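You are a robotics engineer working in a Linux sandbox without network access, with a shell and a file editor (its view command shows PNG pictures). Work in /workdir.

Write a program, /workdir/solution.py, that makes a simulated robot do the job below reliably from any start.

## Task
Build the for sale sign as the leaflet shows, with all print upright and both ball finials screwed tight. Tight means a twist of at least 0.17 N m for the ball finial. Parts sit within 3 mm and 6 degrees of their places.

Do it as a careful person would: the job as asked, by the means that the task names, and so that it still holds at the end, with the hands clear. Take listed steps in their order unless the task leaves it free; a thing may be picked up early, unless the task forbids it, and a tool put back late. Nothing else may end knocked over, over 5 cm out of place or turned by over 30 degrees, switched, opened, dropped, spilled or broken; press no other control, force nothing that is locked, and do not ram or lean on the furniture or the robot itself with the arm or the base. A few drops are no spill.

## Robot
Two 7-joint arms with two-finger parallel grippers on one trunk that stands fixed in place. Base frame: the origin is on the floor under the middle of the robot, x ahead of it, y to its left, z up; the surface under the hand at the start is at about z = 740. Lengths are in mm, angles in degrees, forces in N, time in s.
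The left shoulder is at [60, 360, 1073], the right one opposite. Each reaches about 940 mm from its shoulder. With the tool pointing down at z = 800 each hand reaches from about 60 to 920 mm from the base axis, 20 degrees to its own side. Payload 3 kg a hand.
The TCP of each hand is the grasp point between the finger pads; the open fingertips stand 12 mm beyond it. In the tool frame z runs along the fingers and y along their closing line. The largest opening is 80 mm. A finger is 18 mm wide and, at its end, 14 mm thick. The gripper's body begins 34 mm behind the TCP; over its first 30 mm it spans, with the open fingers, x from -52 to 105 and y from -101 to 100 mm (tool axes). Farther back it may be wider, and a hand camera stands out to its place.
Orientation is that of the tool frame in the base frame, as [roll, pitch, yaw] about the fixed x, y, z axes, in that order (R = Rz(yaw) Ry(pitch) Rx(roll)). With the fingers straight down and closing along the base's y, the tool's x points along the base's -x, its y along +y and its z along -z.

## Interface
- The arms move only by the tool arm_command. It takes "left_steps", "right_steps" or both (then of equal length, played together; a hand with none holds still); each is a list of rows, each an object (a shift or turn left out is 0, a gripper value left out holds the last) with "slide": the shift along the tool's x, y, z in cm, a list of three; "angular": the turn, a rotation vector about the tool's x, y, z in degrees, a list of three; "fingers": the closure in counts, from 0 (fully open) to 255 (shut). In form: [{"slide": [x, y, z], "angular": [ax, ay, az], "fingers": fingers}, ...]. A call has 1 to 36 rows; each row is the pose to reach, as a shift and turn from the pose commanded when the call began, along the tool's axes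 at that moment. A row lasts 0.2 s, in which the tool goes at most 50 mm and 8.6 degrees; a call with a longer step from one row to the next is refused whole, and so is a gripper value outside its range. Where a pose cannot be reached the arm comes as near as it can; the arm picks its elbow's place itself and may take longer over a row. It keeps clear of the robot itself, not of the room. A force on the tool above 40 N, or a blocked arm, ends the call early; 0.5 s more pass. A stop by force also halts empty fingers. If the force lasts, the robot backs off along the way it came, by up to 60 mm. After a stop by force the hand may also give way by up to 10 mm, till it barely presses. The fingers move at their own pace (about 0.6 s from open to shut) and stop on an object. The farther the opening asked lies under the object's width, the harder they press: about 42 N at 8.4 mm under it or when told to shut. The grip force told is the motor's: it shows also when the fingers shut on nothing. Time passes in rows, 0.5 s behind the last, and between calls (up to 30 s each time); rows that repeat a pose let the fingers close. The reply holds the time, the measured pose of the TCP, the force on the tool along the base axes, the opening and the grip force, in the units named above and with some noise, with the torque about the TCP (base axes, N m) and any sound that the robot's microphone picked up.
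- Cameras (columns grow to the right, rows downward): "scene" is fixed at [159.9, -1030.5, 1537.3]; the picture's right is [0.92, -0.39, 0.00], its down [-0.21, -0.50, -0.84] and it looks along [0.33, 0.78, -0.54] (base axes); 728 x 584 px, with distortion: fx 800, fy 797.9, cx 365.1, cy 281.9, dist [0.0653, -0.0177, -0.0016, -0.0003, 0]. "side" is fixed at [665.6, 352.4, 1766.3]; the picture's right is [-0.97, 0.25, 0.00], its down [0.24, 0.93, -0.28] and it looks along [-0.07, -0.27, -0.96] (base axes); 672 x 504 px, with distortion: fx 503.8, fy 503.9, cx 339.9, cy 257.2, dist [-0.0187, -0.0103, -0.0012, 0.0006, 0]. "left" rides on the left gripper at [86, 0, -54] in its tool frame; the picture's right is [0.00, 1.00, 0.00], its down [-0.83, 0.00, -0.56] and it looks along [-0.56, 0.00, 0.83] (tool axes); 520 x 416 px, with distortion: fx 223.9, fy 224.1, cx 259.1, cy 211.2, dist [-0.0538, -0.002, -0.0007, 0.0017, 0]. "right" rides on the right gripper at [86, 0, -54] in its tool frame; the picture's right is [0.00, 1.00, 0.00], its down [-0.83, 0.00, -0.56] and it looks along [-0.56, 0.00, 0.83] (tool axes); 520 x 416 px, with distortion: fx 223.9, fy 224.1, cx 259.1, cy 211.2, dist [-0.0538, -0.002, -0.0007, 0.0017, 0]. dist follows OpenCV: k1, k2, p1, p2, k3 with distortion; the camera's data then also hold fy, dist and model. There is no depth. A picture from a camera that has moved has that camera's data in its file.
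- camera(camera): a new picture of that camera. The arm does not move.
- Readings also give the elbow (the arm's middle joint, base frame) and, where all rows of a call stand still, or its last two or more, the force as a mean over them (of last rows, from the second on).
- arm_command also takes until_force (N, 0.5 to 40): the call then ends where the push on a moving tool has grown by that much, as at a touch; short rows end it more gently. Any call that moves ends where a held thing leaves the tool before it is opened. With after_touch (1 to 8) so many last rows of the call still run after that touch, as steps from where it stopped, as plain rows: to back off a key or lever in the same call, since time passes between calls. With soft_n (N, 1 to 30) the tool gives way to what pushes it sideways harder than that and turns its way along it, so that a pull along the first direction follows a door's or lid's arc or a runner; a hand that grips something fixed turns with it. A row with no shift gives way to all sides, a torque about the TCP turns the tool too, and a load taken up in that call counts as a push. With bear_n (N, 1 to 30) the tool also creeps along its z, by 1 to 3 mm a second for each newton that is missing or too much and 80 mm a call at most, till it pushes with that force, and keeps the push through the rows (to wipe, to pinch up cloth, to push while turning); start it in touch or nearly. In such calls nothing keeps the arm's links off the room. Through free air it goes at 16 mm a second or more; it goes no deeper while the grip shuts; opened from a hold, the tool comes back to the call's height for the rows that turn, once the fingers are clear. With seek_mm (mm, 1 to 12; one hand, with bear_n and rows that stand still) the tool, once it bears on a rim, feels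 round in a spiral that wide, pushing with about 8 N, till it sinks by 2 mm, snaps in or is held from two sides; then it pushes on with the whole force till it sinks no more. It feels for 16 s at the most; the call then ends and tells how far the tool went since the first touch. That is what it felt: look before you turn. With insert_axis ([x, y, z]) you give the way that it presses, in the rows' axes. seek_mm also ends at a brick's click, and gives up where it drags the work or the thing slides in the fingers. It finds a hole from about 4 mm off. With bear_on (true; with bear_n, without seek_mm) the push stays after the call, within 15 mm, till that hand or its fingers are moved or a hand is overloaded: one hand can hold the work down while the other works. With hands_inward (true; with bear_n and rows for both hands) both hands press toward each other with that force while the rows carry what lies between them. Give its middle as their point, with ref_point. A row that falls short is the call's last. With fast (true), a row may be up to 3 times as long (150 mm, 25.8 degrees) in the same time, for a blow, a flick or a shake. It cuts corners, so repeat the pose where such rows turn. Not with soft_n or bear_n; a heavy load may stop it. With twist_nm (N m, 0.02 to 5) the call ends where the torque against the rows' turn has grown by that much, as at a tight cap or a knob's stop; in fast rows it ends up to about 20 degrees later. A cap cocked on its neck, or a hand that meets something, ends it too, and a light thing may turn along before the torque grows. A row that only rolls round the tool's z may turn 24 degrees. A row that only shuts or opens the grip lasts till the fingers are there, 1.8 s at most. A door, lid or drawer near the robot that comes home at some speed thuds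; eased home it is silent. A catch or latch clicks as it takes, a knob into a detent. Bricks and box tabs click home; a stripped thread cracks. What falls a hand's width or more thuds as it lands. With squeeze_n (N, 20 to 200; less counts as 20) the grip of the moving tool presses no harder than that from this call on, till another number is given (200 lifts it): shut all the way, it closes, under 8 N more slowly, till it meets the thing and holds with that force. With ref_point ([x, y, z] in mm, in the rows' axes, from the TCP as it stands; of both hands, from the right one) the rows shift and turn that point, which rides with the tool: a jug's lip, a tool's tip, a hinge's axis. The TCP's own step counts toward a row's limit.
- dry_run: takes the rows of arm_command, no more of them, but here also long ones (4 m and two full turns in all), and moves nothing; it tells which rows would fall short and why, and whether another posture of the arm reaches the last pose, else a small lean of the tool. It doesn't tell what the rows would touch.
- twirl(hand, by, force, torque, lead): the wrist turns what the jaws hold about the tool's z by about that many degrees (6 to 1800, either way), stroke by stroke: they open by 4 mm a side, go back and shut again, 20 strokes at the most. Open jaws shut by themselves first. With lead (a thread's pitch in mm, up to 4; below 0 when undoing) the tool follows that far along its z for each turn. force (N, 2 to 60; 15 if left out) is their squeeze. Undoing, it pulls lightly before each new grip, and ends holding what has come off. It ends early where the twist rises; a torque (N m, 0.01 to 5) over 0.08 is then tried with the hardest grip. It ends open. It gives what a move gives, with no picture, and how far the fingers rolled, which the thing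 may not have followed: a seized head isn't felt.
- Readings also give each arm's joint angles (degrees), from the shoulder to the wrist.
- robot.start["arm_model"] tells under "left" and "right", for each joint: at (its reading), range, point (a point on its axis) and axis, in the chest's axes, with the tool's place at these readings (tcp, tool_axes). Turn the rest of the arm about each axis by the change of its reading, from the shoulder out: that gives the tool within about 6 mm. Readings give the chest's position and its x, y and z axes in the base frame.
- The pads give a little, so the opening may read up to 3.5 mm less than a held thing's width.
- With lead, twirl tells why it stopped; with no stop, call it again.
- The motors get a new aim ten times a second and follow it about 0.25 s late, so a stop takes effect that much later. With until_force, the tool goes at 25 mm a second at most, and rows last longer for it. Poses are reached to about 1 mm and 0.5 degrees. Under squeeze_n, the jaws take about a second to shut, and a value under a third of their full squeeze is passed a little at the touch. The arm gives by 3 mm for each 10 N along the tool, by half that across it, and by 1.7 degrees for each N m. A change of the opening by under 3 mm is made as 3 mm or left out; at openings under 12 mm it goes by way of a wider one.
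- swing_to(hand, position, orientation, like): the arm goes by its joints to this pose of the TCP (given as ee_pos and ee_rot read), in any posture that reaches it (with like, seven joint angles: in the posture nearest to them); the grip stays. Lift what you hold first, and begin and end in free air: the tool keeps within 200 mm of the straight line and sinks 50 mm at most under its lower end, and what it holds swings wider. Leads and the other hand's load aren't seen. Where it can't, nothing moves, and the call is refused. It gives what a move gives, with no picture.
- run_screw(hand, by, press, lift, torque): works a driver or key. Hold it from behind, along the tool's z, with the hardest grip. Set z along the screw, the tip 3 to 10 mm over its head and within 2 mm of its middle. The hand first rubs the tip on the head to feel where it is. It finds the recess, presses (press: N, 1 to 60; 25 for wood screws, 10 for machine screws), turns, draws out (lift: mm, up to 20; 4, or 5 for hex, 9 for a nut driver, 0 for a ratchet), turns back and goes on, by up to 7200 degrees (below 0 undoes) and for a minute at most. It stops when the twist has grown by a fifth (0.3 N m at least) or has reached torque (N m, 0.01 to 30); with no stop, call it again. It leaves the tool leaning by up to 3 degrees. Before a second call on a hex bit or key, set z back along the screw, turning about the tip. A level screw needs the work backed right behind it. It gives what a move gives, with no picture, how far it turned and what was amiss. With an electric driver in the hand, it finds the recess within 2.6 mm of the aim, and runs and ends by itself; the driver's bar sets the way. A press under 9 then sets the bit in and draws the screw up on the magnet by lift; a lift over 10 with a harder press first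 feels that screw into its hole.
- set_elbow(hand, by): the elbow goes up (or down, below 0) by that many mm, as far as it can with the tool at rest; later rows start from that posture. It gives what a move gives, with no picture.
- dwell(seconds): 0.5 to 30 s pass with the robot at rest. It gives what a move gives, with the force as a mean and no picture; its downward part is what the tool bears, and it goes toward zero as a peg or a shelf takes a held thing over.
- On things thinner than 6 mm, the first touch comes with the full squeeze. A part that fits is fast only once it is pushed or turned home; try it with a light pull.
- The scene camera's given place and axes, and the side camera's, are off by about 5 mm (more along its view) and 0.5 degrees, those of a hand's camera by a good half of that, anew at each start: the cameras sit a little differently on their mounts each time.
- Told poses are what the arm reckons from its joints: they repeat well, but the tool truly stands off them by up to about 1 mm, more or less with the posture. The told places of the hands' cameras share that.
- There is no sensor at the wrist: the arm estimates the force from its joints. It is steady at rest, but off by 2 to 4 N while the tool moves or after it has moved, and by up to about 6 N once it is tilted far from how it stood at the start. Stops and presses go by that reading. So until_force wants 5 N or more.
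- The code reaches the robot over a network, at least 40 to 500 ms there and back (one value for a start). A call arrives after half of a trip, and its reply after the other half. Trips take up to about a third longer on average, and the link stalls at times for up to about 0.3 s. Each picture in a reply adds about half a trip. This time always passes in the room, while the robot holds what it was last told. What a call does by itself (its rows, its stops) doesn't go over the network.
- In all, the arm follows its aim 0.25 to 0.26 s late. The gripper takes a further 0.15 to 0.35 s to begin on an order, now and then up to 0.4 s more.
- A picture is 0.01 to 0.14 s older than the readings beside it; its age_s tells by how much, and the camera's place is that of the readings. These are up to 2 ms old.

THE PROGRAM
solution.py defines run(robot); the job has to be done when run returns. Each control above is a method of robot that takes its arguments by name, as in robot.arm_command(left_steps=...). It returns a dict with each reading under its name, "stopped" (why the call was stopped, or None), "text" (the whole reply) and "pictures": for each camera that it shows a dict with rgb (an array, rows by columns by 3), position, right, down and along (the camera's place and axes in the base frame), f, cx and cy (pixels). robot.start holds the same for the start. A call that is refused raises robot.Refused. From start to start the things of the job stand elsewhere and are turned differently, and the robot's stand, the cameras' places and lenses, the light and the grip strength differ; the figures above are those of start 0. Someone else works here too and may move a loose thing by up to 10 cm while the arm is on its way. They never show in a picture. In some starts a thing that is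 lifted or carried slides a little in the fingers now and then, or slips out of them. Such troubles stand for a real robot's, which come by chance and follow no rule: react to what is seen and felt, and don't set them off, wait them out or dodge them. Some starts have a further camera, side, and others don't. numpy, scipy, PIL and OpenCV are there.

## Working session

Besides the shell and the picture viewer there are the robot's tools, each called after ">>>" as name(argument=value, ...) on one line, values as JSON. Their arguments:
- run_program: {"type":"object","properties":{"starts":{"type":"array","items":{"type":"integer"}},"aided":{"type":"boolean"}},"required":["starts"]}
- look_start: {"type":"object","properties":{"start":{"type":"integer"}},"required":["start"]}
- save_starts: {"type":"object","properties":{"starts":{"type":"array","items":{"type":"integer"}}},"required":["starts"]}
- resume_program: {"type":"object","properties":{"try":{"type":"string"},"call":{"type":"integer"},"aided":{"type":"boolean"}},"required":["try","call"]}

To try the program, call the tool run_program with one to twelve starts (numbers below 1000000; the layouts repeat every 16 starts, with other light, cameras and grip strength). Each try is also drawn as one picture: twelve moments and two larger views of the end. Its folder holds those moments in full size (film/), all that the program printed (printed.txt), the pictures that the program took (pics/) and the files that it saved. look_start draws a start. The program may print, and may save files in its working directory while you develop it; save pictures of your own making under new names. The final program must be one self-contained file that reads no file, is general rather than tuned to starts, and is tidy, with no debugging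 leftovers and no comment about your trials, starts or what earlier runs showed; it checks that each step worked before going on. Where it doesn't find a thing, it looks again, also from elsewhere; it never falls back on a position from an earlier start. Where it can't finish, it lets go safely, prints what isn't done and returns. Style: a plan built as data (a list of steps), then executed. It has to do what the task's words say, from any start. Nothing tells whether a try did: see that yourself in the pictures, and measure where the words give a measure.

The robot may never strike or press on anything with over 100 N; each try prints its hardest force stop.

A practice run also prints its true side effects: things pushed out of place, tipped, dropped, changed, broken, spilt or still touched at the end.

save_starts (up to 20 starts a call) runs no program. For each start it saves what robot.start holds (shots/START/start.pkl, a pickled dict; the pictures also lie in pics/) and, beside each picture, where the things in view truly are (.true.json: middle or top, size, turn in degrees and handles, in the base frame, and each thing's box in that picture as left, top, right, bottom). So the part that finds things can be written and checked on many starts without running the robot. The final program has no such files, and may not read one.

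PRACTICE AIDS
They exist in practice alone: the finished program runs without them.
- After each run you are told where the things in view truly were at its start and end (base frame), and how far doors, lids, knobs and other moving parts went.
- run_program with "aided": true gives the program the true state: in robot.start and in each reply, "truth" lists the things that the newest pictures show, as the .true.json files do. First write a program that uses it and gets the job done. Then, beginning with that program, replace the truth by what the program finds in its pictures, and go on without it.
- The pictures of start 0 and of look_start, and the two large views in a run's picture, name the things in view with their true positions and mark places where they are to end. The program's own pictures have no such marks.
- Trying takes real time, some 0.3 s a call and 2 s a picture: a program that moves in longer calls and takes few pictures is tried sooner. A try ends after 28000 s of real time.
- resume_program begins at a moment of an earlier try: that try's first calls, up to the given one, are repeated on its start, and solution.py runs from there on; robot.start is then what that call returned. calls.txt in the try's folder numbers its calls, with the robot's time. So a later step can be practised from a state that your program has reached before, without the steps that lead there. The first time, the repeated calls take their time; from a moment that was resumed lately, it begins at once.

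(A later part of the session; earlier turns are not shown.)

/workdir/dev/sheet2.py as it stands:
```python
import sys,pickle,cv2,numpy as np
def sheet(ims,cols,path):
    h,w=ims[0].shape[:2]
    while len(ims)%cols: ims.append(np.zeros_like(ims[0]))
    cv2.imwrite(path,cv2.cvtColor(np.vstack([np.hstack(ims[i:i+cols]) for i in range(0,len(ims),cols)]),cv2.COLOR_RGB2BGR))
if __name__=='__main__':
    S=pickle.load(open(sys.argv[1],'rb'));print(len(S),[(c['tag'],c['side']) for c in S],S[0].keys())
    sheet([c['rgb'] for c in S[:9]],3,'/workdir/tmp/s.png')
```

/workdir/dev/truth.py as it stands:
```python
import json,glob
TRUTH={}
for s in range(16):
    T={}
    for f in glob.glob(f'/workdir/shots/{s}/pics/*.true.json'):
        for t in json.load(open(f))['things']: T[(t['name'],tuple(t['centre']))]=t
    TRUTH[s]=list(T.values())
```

```bash
cd /workdir; sed -n 1,330p src/d_planner.py
```

```text
# ---------------------------------------------------------------- choosing grips and ways

TRANSIT = 1100.0        # height of the TCP while an arm swings
MEETING = (480.0, 0.0, 1150.0)      # where one hand gives a part to the other
STAND_OFF = 130.0       # from how far a hand comes straight at a part that the other holds
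FINGER_ROOM = 5.0       # the least by which the fingers open wider than the part
REGRIP_COST = 25.0
AWKWARD = 20.0          # a pick that costs more is made early, while there is room for it
LOOSE = ("rail", "holder", "pack", "finial")

Grips = namedtuple("Grips", "tools width cost bearing zone")
Site = namedtuple("Site", "poses costs slide")
# Reach: an arm swings to its perch in the posture `joints`, and goes on straight over `hover` to `tool`.
Reach = namedtuple("Reach", "cost part tool hover perch joints")
Choice = namedtuple("Choice", "cost side grip width reach")
# Move: where a held part goes next: to its "seat", to the "table", or to the other "hand", the taker.
Move = namedtuple("Move", "cost goal reach taker", defaults=[None])


def some(grips, index):
    return Grips(*(values[index] for values in grips))


def grip_spots(low, high, size):
    """Places for the TCP along one side of a face; in some the fingertips end just short of the far side."""
    middle = (low + high) / 2
    if high - low < 10:
        return middle + np.array([0, 3.5, -3.5, 12.6 - size / 2, size / 2 - 12.6])
    inset = np.array([d for d in (-5, -2, 1, 5, 10) if d < (high - low) / 2])
    offset = np.array([d for d in (-60, -40, -20, -10, 0, 10, 20, 40, 60) if abs(d) < (high - low) / 2 - 12 or d == 0])
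    return np.concatenate([low + inset, high - inset, middle + offset])


@functools.lru_cache(None)
def grips_of(kind):
    """All ways to pinch a kind of thing, as tool poses in its frame."""
    pad = np.array(list(itertools.product(np.linspace(-8, 8, 9), [0], np.linspace(-6, 11, 10))))
    found = []
    for k in [k for k in range(kind.round, 3) if kind.size[k] < 70]:
        low, high = bounds(kind.boxes[0])
        closing = np.eye(3)[k]
        low[k] = high[k] = (low[k] + high[k]) / 2
        if kind.round:
            low[:2], high[:2] = -3 * (1 - closing[:2]), 3 * (1 - closing[:2])
        if k < 2:
            high[2] = kind.neck
        spots = np.array(list(itertools.product(*([low[i]] if i == k else grip_spots(low[i], high[i], kind.size[i])
                                                  for i in range(3)))))
        zones = np.digitize((spots - (low + high) / 2) / kind.size, (-0.21, 0.21)) @ (1, 3, 9)
        most = np.prod(np.minimum(np.delete(high - low, k) / 19, 1))
        for bearing, (angle, flip) in enumerate(itertools.product(np.arange(0, 360, 7.5), (1, -1)), 100 * k):
            way = spun(closing * angle) @ np.roll(closing, 1)
            tools = pose(spots, np.c_[np.cross(flip * closing, way), flip * closing, way])
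            touch = pad @ tools[0, :3, :3].T + spots[:, None]
            hold = np.minimum(((touch > low - 1e-6) & (touch < high + 1e-6)).all(2).mean(1) / most, 1)
            cost = 8 * (1 - hold) ** 2 + np.linalg.norm(spots[:, :2], axis=1) / 25 + 4 * (k == 2)
            found += [(tools[i], kind.size[k], cost[i], bearing, zones[i]) for i in np.nonzero(hold > 0.33)[0]]
    grips = Grips(*map(np.array, zip(*found)))
    return some(grips, clearance(grips.tools[:, None] @ HAND, kind.boxes) > 1)


def shortlist(groups, cost, each):
    """Indices of the cheapest few in each group."""
    order = np.lexsort((cost, groups))
    order = order[np.isfinite(cost[order])]
    return order[np.arange(len(order)) - np.searchsorted(groups[order], groups[order]) < each]


def cheapest(ways):
    return min(filter(None, ways), key=lambda way: way.cost, default=None)


def unlike(choices, count):
    """The cheapest choices, leaving out those that are much like a cheaper one."""
    kept = []
    for choice in sorted(choices, key=lambda choice: choice.cost):
        if len(kept) < count and not any(other.side == choice.side and alike(other.grip, choice.grip) for other in kept):
            kept.append(choice)
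    return kept


def site_at(kind, at, slide=0.0):
    return Site(at @ kind.turns, np.zeros(len(kind.turns)), slide)


def site_of(part):
    """Where a part is to be picked. A board in the rack has play and may be leaned a little."""
    site = site_at(part.kind, part.pose)
    if part.name not in ("strip", "panel", "plate") or not part.holder:
        return site
    leans = np.array([0, -2.5, 2.5, -5, 5])
    poses = (site.poses[:, None] @ pose(rot=turn("x", leans))).reshape(-1, 4, 4)
    return site._replace(poses=poses, costs=np.tile(abs(leans) ** 2 / 2 + abs(leans), len(site.poses)))


def askew(part):
    """Wide grips on a lying round part, with a site at which it counts as turned a little."""
    grips, about = grips_of(part.kind), pose(part.middle())
    lying = part.kind.round and abs(part.pose[2, 2]) < 0.5
    grips = some(grips, (grips.width == part.kind.size[1]) & lying)
    poses = about @ pose(rot=turn("z", np.array([-35, -20, 0, 20, 35]))) @ inv(about) @ part.pose
    return grips._replace(width=np.full(len(grips.width), 45.0)), Site(poses, np.array([4, 1, 0, 1, 4]), 0.0)


def other_side(side):
    return "left" if side == "right" else "right"


def room_between(giver, takers):
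    """The gap between a hand on a part and each of the hands that might come for it, also while they part."""
    grips, widths = np.array([taker.grip for taker in takers]), np.array([taker.width for taker in takers])
    gaps = np.where(grips[:, :3, 2] @ giver.grip[:3, 2] < 0.4, 12.0, 0.0)
    for coming, going in ((0, 0), (25, 0), (0, 25), (55, 0), (0, 55)):
        live = np.nonzero(gaps > 2)[0]
        hands = (grips[live] @ pose((0, 0, -coming)))[:, None] @ hand_boxes(widths[live] + 14)
        held = giver.grip @ pose((0, 0, -going)) @ hand_boxes(giver.width + 14)
        gaps[live] = np.minimum(gaps[live], clearance(hands, held, 12.0))
    return gaps


def crowding(gaps):
    return np.where(gaps > 2, (12 - gaps) ** 2 / 20, np.inf)


class Planner:
    """Chooses arm, grip and way for each part, among the things as they are known."""

    def __init__(self, chains, things, clutter=NO_BOXES, shunned=()):
        self.chains, self.things, self.clutter = chains, things, clutter
        self.shunned = list(shunned)        # tool poses at which something has failed
        self.base = next(thing for thing in things if thing.name == "base")

    def obstacles(self, *but):
        known = [thing.boxes() for thing in self.things if thing.pose is not None and thing not in but]
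        return np.concatenate([TABLE_TOP[None], self.clutter, *known])

    def sign(self):
        return [thing for thing in self.things if thing.fitted]

    def sky(self):
        """A height above all the work."""
        tops = [bounds(thing.boxes())[1][0, 2] for thing in self.sign() if thing.pose is not None]
        return 12 + max(tops, default=TABLE)

    def seat(self, step):
        return site_at(KINDS[step.part], self.base.pose @ pose(step.seat), step.slide)

    def spare(self, name):
        return [thing for thing in self.things if thing.name == name and not thing.fitted]

    # ---- one hand at one site

    def hand_room(self, part, grips, site, least=0.4):
        """For each grip and each pose of the site: the cost for the hand, and the lowest tool pose it may take."""
        tools = site.poses @ grips.tools[:, None]
        cost = np.full(tools.shape[:2], np.inf)
        g, s = np.nonzero((abs(tools[..., 2, 1]) < (0.14 if part.kind.round else 1)) & (tools[..., 2, 2] < -0.42))
        obstacles = self.obstacles(part)
        for lift in np.linspace(0, site.slide, 9 if site.slide else 1):
            raised = moved(tools[g, s], (0, 0, lift))
            gap = clearance(raised[:, None] @ hand_boxes(grips.width[g] + FINGER_ROOM), obstacles, 5.0)
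            free = gap > (least if lift == site.slide else 0.4)
            tilt = np.degrees(np.arccos(-raised[free, 2, 2].clip(-1, 1)))
            slid = 12 * (lift / site.slide) ** 2 if site.slide else 0
            cost[g[free], s[free]] = site.costs[s[free]] + (tilt / 35) ** 2 + (5 - gap[free]) ** 2 / 6 + slid
            tools[g[free], s[free]] = raised[free]
            g, s = g[~free], s[~free]
        return cost + 10 * sum(alike(tools, failed) for failed in self.shunned), tools

    def stretch(self, side, tools):
        slack = self.chains[side].slack(tools)
        return np.where(slack > 3, np.maximum(0, 30 - slack) ** 2 / 100, np.inf)

    def perches(self, side, hovers):
        """Poses high above the hover poses, drawn in as far as the arm's reach needs."""
        chain = self.chains[side]
        perches = hovers.copy()
        perches[:, 2, 3] = np.maximum(TRANSIT, hovers[:, 2, 3] + 50)
        inward = unit((chain.shoulder - perches[:, :3, 3]) * (1, 1, 0))
        perches[:, :3, 3] += inward * np.clip(25 - chain.slack(perches), 0, 70)[:, None]
        return perches

    def arm_room(self, side, tools, ways, obstacles):
        """The strain of an arm that comes to the tool poses by ways (from near to far), and its posture at the farthest."""
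        chain = self.chains[side]
        joints, strain = chain.solve(tools)
        gap = link_clearance(chain, joints, obstacles)
        strain += np.where(gap > 6, (30 - gap) ** 2 / 50, np.inf)
        for farther in ways:
            ok = np.isfinite(strain)
            there, more = chain.solve(farther[ok], joints[ok])
            more[(abs(there - joints[ok]).max(1, initial=0) > 50) | (link_clearance(chain, there, obstacles) < 6)] = np.inf
            joints[ok], strain[ok] = there, np.maximum(strain[ok], more)
        return strain, joints

    def from_above(self, side, tools, hovers, obstacles):
        """The strain of an arm that comes down from its perch over the hover to the tool pose, with perch and posture."""
        perches = self.perches(side, hovers)
        strain, joints = self.arm_room(side, tools, (hovers, perches), obstacles)
        return strain, perches, joints

    def reaches(self, side, part, grips, site, cost, tools):
        """The best way for one arm to the site with each grip (None where it has none)."""
        cost = cost + self.stretch(side, tools)
        g, s = np.nonzero(np.isfinite(cost))
        low = tools[g, s]
        held = low @ inv(grips.tools[g])
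        foot = np.minimum(bounds(held @ part.kind.boxes[0])[0][:, 2], bounds(low[:, None] @ hand_boxes(0))[0][..., 2].min(1))
        hovers = pose(np.outer(np.maximum(self.sky() - foot, 20), UP)) @ low
        strain, perches, joints = self.from_above(side, low, hovers, self.obstacles(part))
        total = cost[g, s] + strain
        best = [None] * len(cost)
        for i in np.argsort(-total):
            if np.isfinite(total[i]):
                best[g[i]] = Reach(total[i], site.poses[s[i]], low[i], hovers[i], perches[i], joints[i])
        return best

    def ways(self, side, part, grips, site, least=0.4):
        return self.reaches(side, part, grips, site, *self.hand_room(part, grips, site, least))

    def choices(self, part, sites, grips=None, varied=False):
        """Promising grips with which an arm reaches all of the sites, each with its way to the first."""
        grips = grips or grips_of(part.kind)
        rooms = [self.hand_room(part, grips, site) for site in sites]
        found = []
        for side in self.chains:
            guess = grips.cost + sum((cost + self.stretch(side, tools)).min(1) for cost, tools in rooms)
            index = shortlist(27 * grips.bearing + grips.zone, guess, 1) if varied else shortlist(grips.bearing, guess, 3)
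            ways = [self.reaches(side, part, some(grips, index), site, cost[index], tools[index])
                    for site, (cost, tools) in zip(sites, rooms)]
            found += [Choice(grips.cost[i] + sum(way.cost for way in row), side, grips.tools[i], grips.width[i], row[0])
                      for i, row in zip(index, zip(*ways)) if all(row)]
        return found

    def with_grips(self, part, choices, site, least=0.4):
        """Each of the choices whose grip also serves at another site, with its way there."""
        for side in self.chains:
            own = [choice for choice in choices if choice.side == side]
            if own:
                grips = Grips(np.array([choice.grip for choice in own]), np.array([choice.width for choice in own]), 0, 0, 0)
                yield from ((choice, way) for choice, way in zip(own, self.ways(side, part, grips, site, least)) if way)

    def ease(self, part):
        """The cost of the easiest way to take a part."""
        return min((choice.reach.cost for choice in self.choices(part, [site_of(part)])), default=np.inf)

    def fetch(self, part):
        """A wide grip on a lying round part, and the pose to which it slides the part nearer; or None."""
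        grips, site = askew(part)
        found = []
        for choice, length in itertools.product(self.choices(part, [site], grips), (50, 25)):
            shift = length * unit((self.chains[choice.side].shoulder - part.middle()) * (1, 1, 0)) + UP
            end = moved(choice.reach.tool, shift)
            load = np.concatenate([end @ hand_boxes(50), moved(part.boxes(), shift)])
            if clearance(load[None], self.obstacles(part)[1:])[0] > 3:
                found.append((choice._replace(cost=choice.cost + 100 / length), end))
        return min(found, key=lambda way: way[0].cost, default=None)

    # ---- changing the grip

    def open_sites(self, part, rests, keep_free=NO_BOXES):
        """Sites on the bare table where a part may be set down, resting in one of some ways."""
        kind = part.kind
        obstacles = np.concatenate([self.obstacles(part)[1:], keep_free])
        spots = np.array(list(itertools.product(range(400, 761, 30), range(-450, 451, 30), [TABLE])))
        room = clearance(pose(spots)[:, None] @ block((2, 2, 100)), obstacles, kind.size.max() / 2 + 80)
        for y in (0, np.clip(part.pose[1, 3], -300, 300)):
            spot = spots[(room - np.linalg.norm(spots[:, :2] - (540, y), axis=1) / 5).argmax()]
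            room[np.linalg.norm(spots - spot, axis=1) < 100] = -np.inf
            for rest in rests:
                for yaw in np.arange(0, 360 if rest[2, 2] < 0.9 else 360 / len(kind.turns), 45):
                    at = kind.resting(turn("z", yaw) @ rest, *spot[:2])
                    if clearance((at @ kind.boxes)[None], obstacles, 25.0)[0] > 20:
                        yield site_at(kind, at)

    def relays(self, part, starts, later, goal, keep_free=NO_BOXES):
        """Starts with moves to the table from which a second grip, among the things as they will be, leads to the goal."""
        twin = later.things[self.things.index(part)]
        ends = later.choices(twin, [goal])
        rests = [np.eye(3)] * part.kind.stands + [turn("y", 90)] * part.kind.round
        for site in self.open_sites(part, rests, keep_free):
            rest = min((end.cost + way.cost for end, way in later.with_grips(twin, ends, site)), default=np.inf)
            if rest < np.inf:
                for start, way in self.with_grips(part, starts, site):
                    yield start, Move(REGRIP_COST + way.cost + rest, "table", way)

    def meeting(self, part, giver, taker):
        """The move by which one hand brings a part to where the other takes it; or None."""
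        middles = pose(MEETING, Rotation.random(1500, random_state=0).as_matrix()) @ inv(part.kind.centre)
        gives, takes = middles @ giver.grip, middles @ taker.grip
        away = np.sign(self.chains[taker.side].shoulder[1])
        cost = sum(4 * np.maximum(tools[:, 2, 2], 0) ** 2 + 3 * sense * tools[:, 1, 2] + 2 - tools[:, 0, 2]
                   for tools, sense in ((gives, -away), (takes, away))) + 6
        index = np.argsort(cost)[:90]
        cost, postures, balls = cost[index] / 3, [], []
        for side, tools in ((giver.side, gives[index]), (taker.side, takes[index])):
            strain, joints = self.arm_room(side, tools, [tools @ pose((0, 0, -STAND_OFF))], self.obstacles(part))
            near = self.chains[side].solve(tools, joints)[0]
            cost += strain
            postures.append((near, joints))
            balls.append(link_balls(self.chains[side], near))
        (one, radii), (other, _) = balls
        cost[(np.linalg.norm(one[:, :, None] - other[:, None], axis=-1) - radii[:, None] - radii).min((1, 2)) < 40] = np.inf
        cost += 10 * sum(alike(gives[index], failed) for failed in self.shunned)
        best = cost.argmin()
        if cost[best] == np.inf:
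            return None
        at, give, take = (poses[index[best]] for poses in (middles, gives, takes))
        back = take @ pose((0, 0, -STAND_OFF))
        taker = taker._replace(reach=Reach(0.0, at, take, back, back, postures[1][1][best]))
        return Move(REGRIP_COST + cost[best] + taker.cost, "hand", Reach(0.0, at, give, give, give, postures[0][0][best]), taker)

    def handovers(self, part, starts, goal):
        """Starts with moves to the other hand, from which the goal is reached in as few handovers as can be."""
        turns, grips = part.kind.turns[::3 if part.kind.round else 2], grips_of(part.kind)
        ends = [end._replace(grip=spin @ end.grip) for end in self.choices(part, [goal], varied=True) for spin in turns]
        spare = [i for i in shortlist(27 * grips.bearing + grips.zone, grips.cost, 1) if grips.bearing[i] % 100 // 2 % 3 == 0]
        for _ in range(3):
            pairs = []
            for start in unlike(starts, 50):
                takers = [end for end in ends if end.side != start.side]
                extra = crowding(room_between(start, takers)) if takers else []
                pairs += [(start, taker) for taker in
                          unlike([end._replace(cost=end.cost + more) for end, more in zip(takers, extra) if more < np.inf], 3)]
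            pairs.sort(key=lambda pair: pair[0].cost + pair[1].cost)
            found = list(itertools.islice(((start, move) for start, taker in pairs[:60]
                                           if (move := self.meeting(part, start, taker))), 6))
            if found or not ends:
                return found
```

```bash
cd /workdir; sed -n 331,553p src/d_planner.py; cat dev/hook.py
```

```text
            feeders = []
            for side in self.chains:
                mids = [Choice(grips.cost[i], other_side(side), grips.tools[i], grips.width[i], None) for i in spare]
                rest = np.min([np.full(len(mids), np.inf)] + [end.cost + crowding(room_between(end, mids))
                                                              for end in unlike([e for e in ends if e.side == side], 12)], 0)
                feeders += [mid._replace(cost=mid.cost + REGRIP_COST + more) for mid, more in zip(mids, rest) if more < np.inf]
            ends = feeders
        return []

    def regrips(self, part, starts, goal):
        found = list(self.relays(part, starts, self, goal))
        return found if found and part.name == "finial" else found + self.handovers(part, starts, goal)

    # ---- whole ways

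    def route(self, part, goal):
        """The best grip with which to take a part that has to go to a goal; or None."""
        found = self.choices(part, [site_of(part), goal])
        if not found or cheapest(found).cost > REGRIP_COST + 10:
            starts = self.choices(part, [site_of(part)], varied=True)
            found += [start._replace(cost=start.cost + move.cost) for start, move in self.regrips(part, starts, goal)]
        return cheapest(found)

    def onward(self, part, held, goal):
        """The next move for a part that an arm holds; or None."""
        found = [Move(way.cost, "seat", way) for _, way in self.with_grips(part, [held], goal, -1.5)]
        if not found or found[0].cost > REGRIP_COST + 25:
            found += [move for _, move in self.regrips(part, [held], goal)]
        return cheapest(found)

    def put_away(self, part, held):
        """A move that lays a held part on the table in any way; or None."""
        rests = [turn("x", 90), turn("x", -90), turn("y", 90), turn("y", -90), np.eye(3), turn("x", 180)]
        return cheapest(Move(way.cost + (site.poses[0] @ part.kind.centre)[2, 3] - TABLE, "table", way)
                        for site in self.open_sites(part, rests) for _, way in self.with_grips(part, [held], site, -1.5))

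    def upright_reach(self, part, at, height):
        """Side and way for a hand that comes straight down on a part, with room to turn round its axis."""
        tools = at @ pose((0, 0, height), pointing(np.arange(0, 360, 15.0)))
        found = []
        for side, chain in self.chains.items():
            hovers = moved(tools, (0, 0, 45))
            strain, perches, joints = self.from_above(side, tools, hovers, self.obstacles(part))
            cost = strain + self.stretch(side, tools) + ((joints[:, 6] - (chain.low[6] + chain.high[6]) / 2) / 60) ** 2
            i = cost.argmin()
            found.append((side, Reach(cost[i], at, tools[i], hovers[i], perches[i], joints[i])))
        return min(found, key=lambda way: way[1].cost)

    # ---- places to look from

    def lookouts(self, side, points, distance, dip, blinds, busy=NO_BOXES, facing=None):
        """Ways for a hand to places from which its camera sees some points, the best first; each well apart from the others.

        It should look from about a distance and dip, and if asked along a line. blinds hide the view. busy: the other arm.
        """
        grid = itertools.product(range(0, 360, 15), (-25, -12, 0, 12, 25), range(0, 360, 45), (0.85, 1.0, 1.25, 1.55))
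        yaw, steeper, roll, farther = np.array(list(grid), float).T
        sights = pointing(yaw, 90 - dip - steeper)
        eyes = points.mean(0) - sights[..., 2] * distance * farther[:, None]
        rots = sights @ turn("z", roll) @ turn("y", 25)
        tools = pose(eyes - rots @ LENS, rots)
        cost = self.stretch(side, tools) + (steeper / 15) ** 2 + 6 * abs(farther - 0.95) + 2 * (1 + rots[:, 2, 2]) ** 2
        if facing is not None:
            cost += (np.degrees(np.arccos(abs(sights[..., 2] @ facing).clip(0, 1))) / 28) ** 2
        live = np.nonzero((cost < 20) & (rots[:, 2, 2] < 0.3))[0]
        hovers = tools.copy()
        hovers[:, 2, 3] = np.maximum(tools[:, 2, 3], TRANSIT - 50)
        obstacles = np.concatenate([self.obstacles(), busy])
        for part in (0.0, 0.35, 0.7, 1.0):
            on_the_way = tools[live] + part * (self.perches(side, hovers[live]) - tools[live])
            live = live[clearance(on_the_way[:, None] @ hand_boxes(80), obstacles, 30.0) > 28]
        cost[live] += 12 * hidden(eyes[live, None], points, blinds).mean(1)
        live = live[shortlist(yaw[live], cost[live], 25)]
        strain, perches, joints = self.from_above(side, tools[live], hovers[live], obstacles)
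        cost = cost[live] + strain + 10 * sum(alike(tools[live], failed) for failed in self.shunned)
        while cost.min(initial=np.inf) < 40:
            i = cost.argmin()
            yield Reach(cost[i], None, tools[live[i]], hovers[live[i]], perches[i], joints[i])
            cost[sights[live, :, 2] @ sights[live[i], :, 2] > np.cos(np.radians(40))] = np.inf

    # ---- looking ahead

    def ahead(self, at, count, left=None):
        """The table as it will be with the base at this pose, once the first steps of the plan are done."""
        later = Planner(self.chains, [copy.copy(thing) for thing in self.things], self.clutter, self.shunned)
        shift_along(later.things, later.base, at)
        for step in pending(self.things):
            if isinstance(step, Fit) and PLAN.index(step) < count:
                part = next(twin for thing, twin in zip(self.things, later.things)
                            if twin.name == step.part and not twin.fitted and thing is not left)
                part.pose, part.fitted, part.steps = at @ pose(step.seat), True, (step,)
        return later

    def sweep(self, goal):
        return np.array([between(self.base.pose, goal, part) for part in np.linspace(0, 1, 7)]) @ self.base.kind.boxes[0]

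    def outlook(self, part, at):
        """The table as it will be when a part has its turn, with the base at this pose, and the part's seat."""
        step = [step for step in pending(self.things) if isinstance(step, Fit) and step.part == part.name][-1]
        later = self.ahead(at, PLAN.index(step), part)
        return later, later.seat(step)

    def loose(self):
        return [thing for thing in self.things if thing.name in LOOSE and not thing.fitted and thing.pose is not None]

    def hemmed_in(self, at):
        """The loose parts that will be hard to get at when their turn comes, with the base at this pose."""
        laters = [(part, self.outlook(part, at)[0]) for part in self.loose()]
        return [part for part, later in laters if later.ease(later.things[self.things.index(part)]) > AWKWARD]

    def hauls(self, goal):
        """Ways for both hands, each on a rod, to slide the base to a pose; or None."""
        path = np.array([between(self.base.pose, goal, part) for part in np.linspace(0, 1, 4)])
        yaws, leans = np.array(list(itertools.product(range(0, 360, 15), (0, -20, -40, 20)))).T
        obstacles, pairs = self.obstacles(*self.sign()), []
        for rods in (RODS, RODS[::-1]):
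            found = []
            for (side, chain), x in zip(self.chains.items(), rods):
                tools = path[:, None] @ pose((x, 40, 160), pointing(yaws, leans))
                hovers = moved(tools[0], (0, 0, 60))
                cost, perches, joints = self.from_above(side, tools[0], hovers, obstacles)
                hands, postures = tools[:, :, None] @ hand_boxes(40), [joints]
                for tool, hand in zip(tools, hands):
                    now, strain = chain.solve(tool, postures[-1])
                    blocked = (clearance(hand, obstacles) < 5) | (abs(now - postures[-1]).max(1) > 50)
                    cost = np.where(blocked, np.inf, np.maximum(cost, strain + self.stretch(side, tool)))
                    postures.append(now)
                found.append([(Reach(cost[i] + abs(leans[i]) / 40, goal, tools[0, i], hovers[i], perches[i], joints[i]),
                               hands[0, i], link_balls(chain, np.array(postures)[:, i]))
                              for i in np.argsort(cost)[:30] if cost[i] < 15])
            pairs += itertools.product(*found)
        for (left, hand, (a, radii)), (right, other, (b, _)) in sorted(pairs, key=lambda pair: pair[0][0].cost + pair[1][0].cost):
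            links = np.linalg.norm(a[:, :, None] - b[:, None], axis=-1) - radii[:, None] - radii
            if links.min() > 50 and clearance(hand[None], other, 50.0)[0] > 40:
                return dict(zip(self.chains, (left, right)))
        return None


class Siting:
    """Finds the nearest place for the base at which the arms reach every seat."""

    def __init__(self, planner):
        self.planner = planner
        self.loose = planner.loose()
        fixed = [thing for thing in planner.things if thing not in self.loose]
        self.fixed = Planner(planner.chains, fixed, planner.clutter).obstacles(*planner.sign())[1:]
        self.bare = planner.ahead(planner.base.pose, 0)
        for thing, twin in zip(planner.things, self.bare.things):
            twin.pose = twin.pose if thing in fixed else None
        self.tries = {count: self.worth_trying(count) for count, step in enumerate(PLAN) if isinstance(step, Fit)}
        self.tests = [functools.partial(self.seating, count) for count in range(len(PLAN))]
        for part in self.loose:
            if self.bare.ease(part) > AWKWARD:
                self.tests.append(functools.partial(self.taking, part, self.worth_taking(part)))

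    def worth_trying(self, count):
        """Arms and grips for a step; the cost of each includes that of getting the part into the grip."""
        step, now = PLAN[count], self.planner
        later = now.ahead(now.base.pose, count)
        part = later.spare(step.part)[0]
        sign, grips = Planner(now.chains, later.sign()), grips_of(part.kind)
        index = shortlist(grips.bearing, grips.cost + sign.hand_room(part, grips, sign.seat(step))[0].min(1), 1)
        price = 12.0 if part.holder and step.part != "strip" else 0.0
        regripped = [Choice(grips.cost[i] + price, side, grips.tools[i], grips.width[i], None)
                     for side in now.chains for i in index]
        direct = later.choices(part, [site_of(part)]) if price else []
        return [[choice._replace(cost=choice.cost - choice.reach.cost) for choice in direct], regripped]

    def worth_taking(self, part):
        """Choices and sites with which a loose part could be taken if the base and the posts were gone."""
        free = self.bare.ahead(moved(self.bare.base.pose, (0, 0, -500)), 2)
        return [(free.choices(part, [site], grips), site, price)
                for grips, site, price in ((grips_of(part.kind), site_of(part), 0.0), (*askew(part), 5.0))]

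    def taking(self, part, tries, at):
        """The cost of taking a hemmed-in part before or after the posts are up."""
        laters = [self.bare.ahead(at, count) for count in (0, 2)]
        return min([100.0] + [price + way.cost for later in laters for choices, site, price in tries
                              for _, way in later.with_grips(part, choices, site)])

    def seating(self, count, at):
        """The cost of a step of the plan."""
        step, later = PLAN[count], self.bare.ahead(at, count)
        if isinstance(step, Screw):
            return 2 * later.upright_reach(None, at @ pose(step.seat), 21)[1].cost
        part, cost = later.spare(step.part)[0], np.inf
        for choices in self.tries[count]:
            if choices and cost > 8 + cheapest(choices).cost:
                cost = min([cost] + [choice.cost + way.cost for choice, way in later.with_grips(part, choices, later.seat(step))])
        return cost

    def burden(self, at, limit):
        """How awkward the job is with the base at a pose; inf from the limit on."""
        total = 0.0
        for index, test in enumerate(self.tests):
            total += max(0.0, test(at) - 8)
            if total >= limit:
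                self.tests.insert(0, self.tests.pop(index))
                return np.inf
        return total

    def best(self):
        """The pose for the base."""
        start = self.planner.base.pose
        best, least = start, min(self.burden(start, 200.0), 200.0)
        moves = np.array(list(itertools.product(range(-240, 61, 30), range(-180, 181, 30), range(-90, 91, 15))), float)
        parts = np.linspace(0, 1, 7)[1:, None, None] * moves
        shifts = start[:3, 3] + parts * (1, 1, 0)
        paths = pose(shifts, turn("z", parts[..., 2]) @ start[:3, :3]).swapaxes(0, 1)
        sweeps = paths @ self.planner.base.kind.boxes[0]
        price = 35 + np.hypot(moves[:, 0], moves[:, 1]) / 15 + abs(moves[:, 2]) / 6
        for part in self.loose:
            price += 10 * (clearance(sweeps, part.boxes(), 20.0) < 15)
        price[clearance(sweeps, self.fixed, 15.0) < 12] = np.inf
        for index in np.argsort(price)[:500]:
            if price[index] >= least:
                break
            cost = price[index] + self.burden(paths[index, -1], least - price[index])
            if cost < least and self.planner.hauls(paths[index, -1]):
                best, least = paths[index, -1], cost
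        return best




# ================= dev hook
import pickle as _pk, time as _tm
np.set_printoptions(suppress=True,linewidth=220,precision=1)
_LOG=open('log.txt','w')
def log(*a): print(*a,file=_LOG,flush=True)
NAMES={'sign base':'base','phone strip':'strip','for sale panel':'panel','open house plate':'plate','green feature tile':'green tile','teal feature tile':'teal tile','orange feature tile':'orange tile','grooved post':'post','top rail':'rail','card holder':'holder','business card pack':'pack','desk pen':'pen','ball finial':'finial','slotted panel holder':'rack','post holder':'stand'}
_SAID={}
def compare(b,arm,blinds):
    s=b.robot;out=[]
    s.pic.update(belief=[(t.name,t.pose,t.fitted,t is b.held) for t in b.scene.things],mounts=dict(b.scene.mounts),grip=b.hold and b.hold.grip,blinds=blinds,tone=b.tones[arm.side],tools={k:a.at for k,a in b.arms.items()},steps=[t.steps and PLAN.index(t.steps[0]) for t in b.scene.things]);_pk.dump(s.pic,s.f);s.f.flush()
    for t in s.truth or []:
        mine=[m for m in b.scene.named(NAMES.get(t['name'])) if m.pose is not None]
        if not mine: continue
        c=np.array(t['centre']);m=min(mine,key=lambda m:np.linalg.norm(m.middle()-c));d=c-m.middle()
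        if m.name=='base': d[2]=0
        dt=t['tilt']-np.degrees(np.arccos(m.pose[2,2].clip(-1,1)))
        dy=0 if m.kind.round else (t['yaw']-yaw_of(m.pose)+90)%180-90
        if m is b.held: out.append(f'HELD {m.name} tool{d@arm.at[:3,:3]} dz {d[2]:.1f} dtilt {dt:.0f} dyaw {dy:.1f}')
        elif np.linalg.norm(np.r_[d,dt/2,dy/2]-_SAID.get(id(m),0))>2.3:
            _SAID[id(m)]=np.r_[d,dt/2,dy/2];out.append(f'TRUE {m.name} {d} dtilt {dt:.0f} dyaw {dy:.0f}')
    log(f'  #{s.n} camera {arm.side}',*out)
class Spy:
    def __init__(s,robot): s.r=robot;s.start=robot.start;s.Refused=robot.Refused;s.n=0;s.last=robot.start;s.f=open('pics.pkl','wb')
    def __getattr__(s,name):
        def call(**kw):
            try: r=getattr(s.r,name)(**kw)
            except s.Refused as e: log('  REFUSED',name,str(e)[:300]);raise
            s.n+=1
            if name=='camera':
                c=dict(r['pictures'][kw['camera']]);c.update(side=kw['camera'],n=s.n,truth=r.get('truth'),last={k:v for k,v in s.last.items() if k.startswith(('left_','right_','time'))})
                s.truth=r.get('truth');s.pic=c;return r
            if name=='dry_run': return r
            s.last=r
            skip=('left_','right_','chest','time','left joints','right joints','stops so far','truth')
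            txt=' | '.join(l[:200] for l in r['text'].split('\n') if l and not l.startswith(skip)).replace("the force on the tool changed by as much as was asked; the commanded pose now lies on the row's line, as far along as the tool got",'TOUCH')
            for side in [kw['hand']] if 'hand' in kw else [k[:-6] for k in kw if k.endswith('_steps')] or ['left','right']:
                opt={k:v for k,v in kw.items() if k not in('hand','position','orientation','like','insert_axis') and not k.endswith('_steps')}
                st=kw.get(side+'_steps',[])
                if st and 'fingers' in st[-1]: opt['f']=round(80-st[-1]['fingers']/255*80)
                log(f'  #{s.n} {r["time"]:.0f}s {name[:5]} {side[0]} n{len(st)}',r[side+'_ee_pos'],'F',r[side+'_wrist_force'],'o',r[side+'_opening'],opt or '',txt)
            return r
        return call
```

```bash
cd /workdir; cat dev/rv.py dev/p1.py dev/ld.py | cut -c1-240
```

```text
exec(open('/workdir/dev/ld.py').read())
from sheet2 import sheet
def stream(p):
    f=open(p,'rb')
    while True:
        try: yield pickle.load(f)
        except Exception: return
def rundir(run): return glob.glob(f'/workdir/runs/{run}')[0]
def pics(run,a=0,b=10**9): return [c for c in stream(f'{rundir(run)}/pics.pkl') if a<=c['n']<=b]
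def tool_of(c):
    s=c['side'];return pose(c['last'][s+'_ee_pos'],Rotation.from_euler('xyz',c['last'][s+'_ee_rot'],degrees=True).as_matrix())
def blinds_of(c):
    if 'blinds' in c: return c['blinds']
    t=tool_of(c);return np.concatenate([(t@hand_boxes(c['last'][c['side']+'_opening']))[:6],[t@PALM]])
def view_of(c,S): return View(c,c['side'],tool_of(c),S.mounts,blinds_of(c),S.boxes(),c.get('tone'))
K0=pose((86.1,0,-53.65),turn('y',-34.21)@turn('z',90))
def calibrated(run,fresh=False):
    p=f'/workdir/tmp/cal_{run}.pkl'
    if fresh or not os.path.exists(p):
        P=[c for c in pics(run,0,70) if c['last'][c['side']+'_opening']>79][:18];S=Scene({'left':K0.copy(),'right':K0.copy()});V=[view_of(c,S) for c in P]
        S.survey(V,'base');ok=S.calibrate(V);pickle.dump((S.mounts,S.base.pose,ok),open(p,'wb'))
    return pickle.load(open(p,'rb'))
def scene_of(c,M=None):
    S=Scene(dict(M or c['mounts']));S.held=None
    for t,(name,p,fitted,held),st in zip(S.things,c['belief'],c['steps']):
        t.pose,t.fitted=p,fitted
        if st!=(): t.steps=(PLAN[st],)
        if held: S.held=t
        if held or fitted: t.holder=None
    return S
def draw(v,things,k=1,col=(255,0,255)):
    im=cv2.resize(v.rgb.clip(0,255).astype(np.uint8),None,fx=k,fy=k,interpolation=cv2.INTER_CUBIC)
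    for b in things:
        c=carry(b,CORNERS)
        for i in range(8):
            for j in (1,2,4):
                if i&j==0:
                    p=(v.project(c[i]+np.linspace(0,1,9)[:,None]*(c[i|j]-c[i]))+.5)*k-.5
                    if abs(p).max()<1500*k: cv2.polylines(im,[(p*16).astype(np.int32)],False,col,1,cv2.LINE_AA,4)
    return im
def dots(v,outs,k=2,crop=None):
    im=draw(v,[],k)
    for o in outs:
        if o.view is v:
            for p,c in zip(o.pixels,o.contrast(np.zeros(1))[:,0]): cv2.circle(im,tuple(((p+.5)*k-.5).round().astype(int).tolist()),1,(0,255,0) if c>.3 else (255,0,0) if c<-.1 else (255,255,0),-1)
    return im if crop is None else cut(im,v,crop,k)
def cut(im,v,centre,k,w=520,h=416):
    p=(v.project(np.array(centre,float))*k).astype(int);x=int(np.clip(p[0]-w//2,0,im.shape[1]-w));y=int(np.clip(p[1]-h//2,0,im.shape[0]-h));return im[y:y+h,x:x+w].copy()
def show(run,ns,path='/workdir/tmp/s.png',cols=3,boxes=True):
    ims=[]
    for c in stream(f'{rundir(run)}/pics.pkl'):
        if c['n'] in ns:
            S=scene_of(c);im=draw(view_of(c,S),S.boxes()) if boxes else c['rgb'].copy();cv2.putText(im,f'#{c["n"]}',(4,14),0,.5,(255,255,255));ims.append(im)
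    sheet(ims,cols,path)
def true_of(c,name):
    return [t for t in c['truth'] or [] if NAMES.get(t['name'])==name]
# offline dry run of the planner through the Builder's own decisions
exec(open('/workdir/dev/ld.py').read())
def tilt(T): return int(np.degrees(np.arccos(np.clip(-T[2,2],-1,1))))
class R: pass
class Mock(Builder):
    def __init__(s,L):
        r=R();r.start={'stopped':None,'text':'',**start_of(L)};super().__init__(r);true_scene(TRUTH[L],s.scene);s.out=[];s.t=time.time()
    def say(s,x): s.out.append(x+(f'[{time.time()-s.t:.0f}s]' if time.time()-s.t>6 else ''));s.t=time.time()
    def put(s,side,tool,joints):
        a=s.arms[side];a.at=a.aim=tool;a.joints=a.chain.solve(tool[None],joints[None])[0][0]
    def survey(s): pass
    def visit(s,arm,lk): s.lk=lk.cost;return True
    def take(s,part,c):
        s.say(f'|{part.name[:5]} {c.side[0]}{c.cost:.0f}');s.put(c.side,c.reach.tool,c.reach.joints);part.holder=None;s.held,s.hold=part,c._replace(cost=0.0);s.arms[c.side].opening=c.width
    def present(s,reach,h):
        s.put(s.hold.side,moved(reach.part,h*UP)@s.hold.grip,reach.joints)
        try: s.watch(reach.tool@inv(s.hold.grip),30)
        except Trouble: s.lk=99
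    def set_down(s,reach): s.present(reach,25);s.say(f'table{reach.cost:.0f}/{s.lk:.0f}');s.held.pose=reach.part;s.held=s.hold=None
    def hand_over(s,reach,c):
        s.put(s.hold.side,reach.tool,reach.joints)
        try: s.watch(reach.part,15)
        except Trouble: s.lk=99
        s.say(f'hand{c.cost:.0f}/{s.lk:.0f}');s.hold=c._replace(cost=0.0);s.put(c.side,c.reach.tool,c.reach.joints)
    def insert(s,reach,step):
        s.present(reach,step.depth+14);s.say(f'seat{reach.cost:.0f}t{tilt(reach.tool)}/{s.lk:.0f}');p=s.held;p.pose,p.fitted,p.steps=reach.part,True,(step,);s.held=s.hold=None
    def fetch(s,part,c,end): s.say(f'|fetch {part.name}');part.pose=moved(part.pose,(end-c.reach.tool)[:3,3]*(1,1,0))
    def haul(s):
        s.say(f'|HAUL {(s.site-s.scene.base.pose)[:2,3]} {wrapped(yaw_of(s.site)-yaw_of(s.scene.base.pose)):.0f} {bool(s.planner.hauls(s.site))}');shift_along(s.scene.things,s.scene.base,s.site);s.site=None
    def screw(s,step):
        part=next(t for t in s.scene.things if PLAN[PLAN.index(step)-1] in t.steps);side,r=s.planner.upright_reach(part,part.pose,14);s.say(f'scr{side[0]}{r.cost:.0f}');part.steps+=(step,);part.pose=s.scene.base.pose@pose(step.seat)
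    def inspect(s): pass
    def review(s): s.say('site');super().review()
    def recover(s): raise Lost('trouble')
if __name__=='__main__':
  for L in map(int,sys.argv[1:]):
    B=Mock(L);t0=time.time()
    try: B.build()
    except Lost as e: B.say('LOST '+str(e))
    print(L,' '.join(B.out),round(time.time()-t0),flush=True)
import os;os.environ.setdefault('OMP_NUM_THREADS','1')
import sys,pickle,glob,time;sys.path.insert(0,'/workdir/dev')
for f in sorted(glob.glob('/workdir/src/*.py')): exec(compile(open(f).read(),f,'exec'))
from truth import TRUTH
np.set_printoptions(suppress=True,precision=1,linewidth=200)
VERB=[0]
def log(*a):
    if VERB[0]: print(*a,flush=True)
def compare(*a): pass
NAMES={'sign base':'base','phone strip':'strip','for sale panel':'panel','open house plate':'plate','green feature tile':'green tile','teal feature tile':'teal tile','orange feature tile':'orange tile','grooved post':'post','top rail':'rail
def true_scene(T,S=None):
    S=S or Scene({})
    for t in T:
        if t['name'] not in NAMES: continue
        n=NAMES[t['name']];k=KINDS[n];x,y,z=t['centre'];th=next(m for m in S.named(n) if m.pose is None)
        if n=='finial' and t['tilt']>45: th.pose=k.resting(turn('z',t['yaw'])@turn('y',90),x,y)
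        else: th.pose=flat(x,y,TABLE if n in('base','rail','holder','pack') and t['foot_top_z'][0]<742 else t['foot_top_z'][0],t['yaw'])
    g=lambda n:[t for t in S.named(n) if t.pose is not None]
    if g('strip') and g('panel'):
        a,b=g('strip')[0].pose[:3,3],g('panel')[0].pose[:3,3];S.named('rack')[0].pose=flat(*(a-(b-a)/2)[:2],TABLE,yaw_of(g('strip')[0].pose))
    if g('pen') and g('post'): S.named('stand')[0].pose=flat(*g('pen')[0].pose[:2,3],TABLE,yaw_of(g('post')[0].pose))
    for rod,x in zip(S.named('rod'),RODS): rod.pose=S.base.pose@pose((x,40,16))
    return S
def start_of(L): return pickle.load(open(f'/workdir/shots/{L}/start.pkl','rb'))
def chains_of(L):
    st=start_of(L);return {s:Chain(st,s) for s in('left','right')}
```

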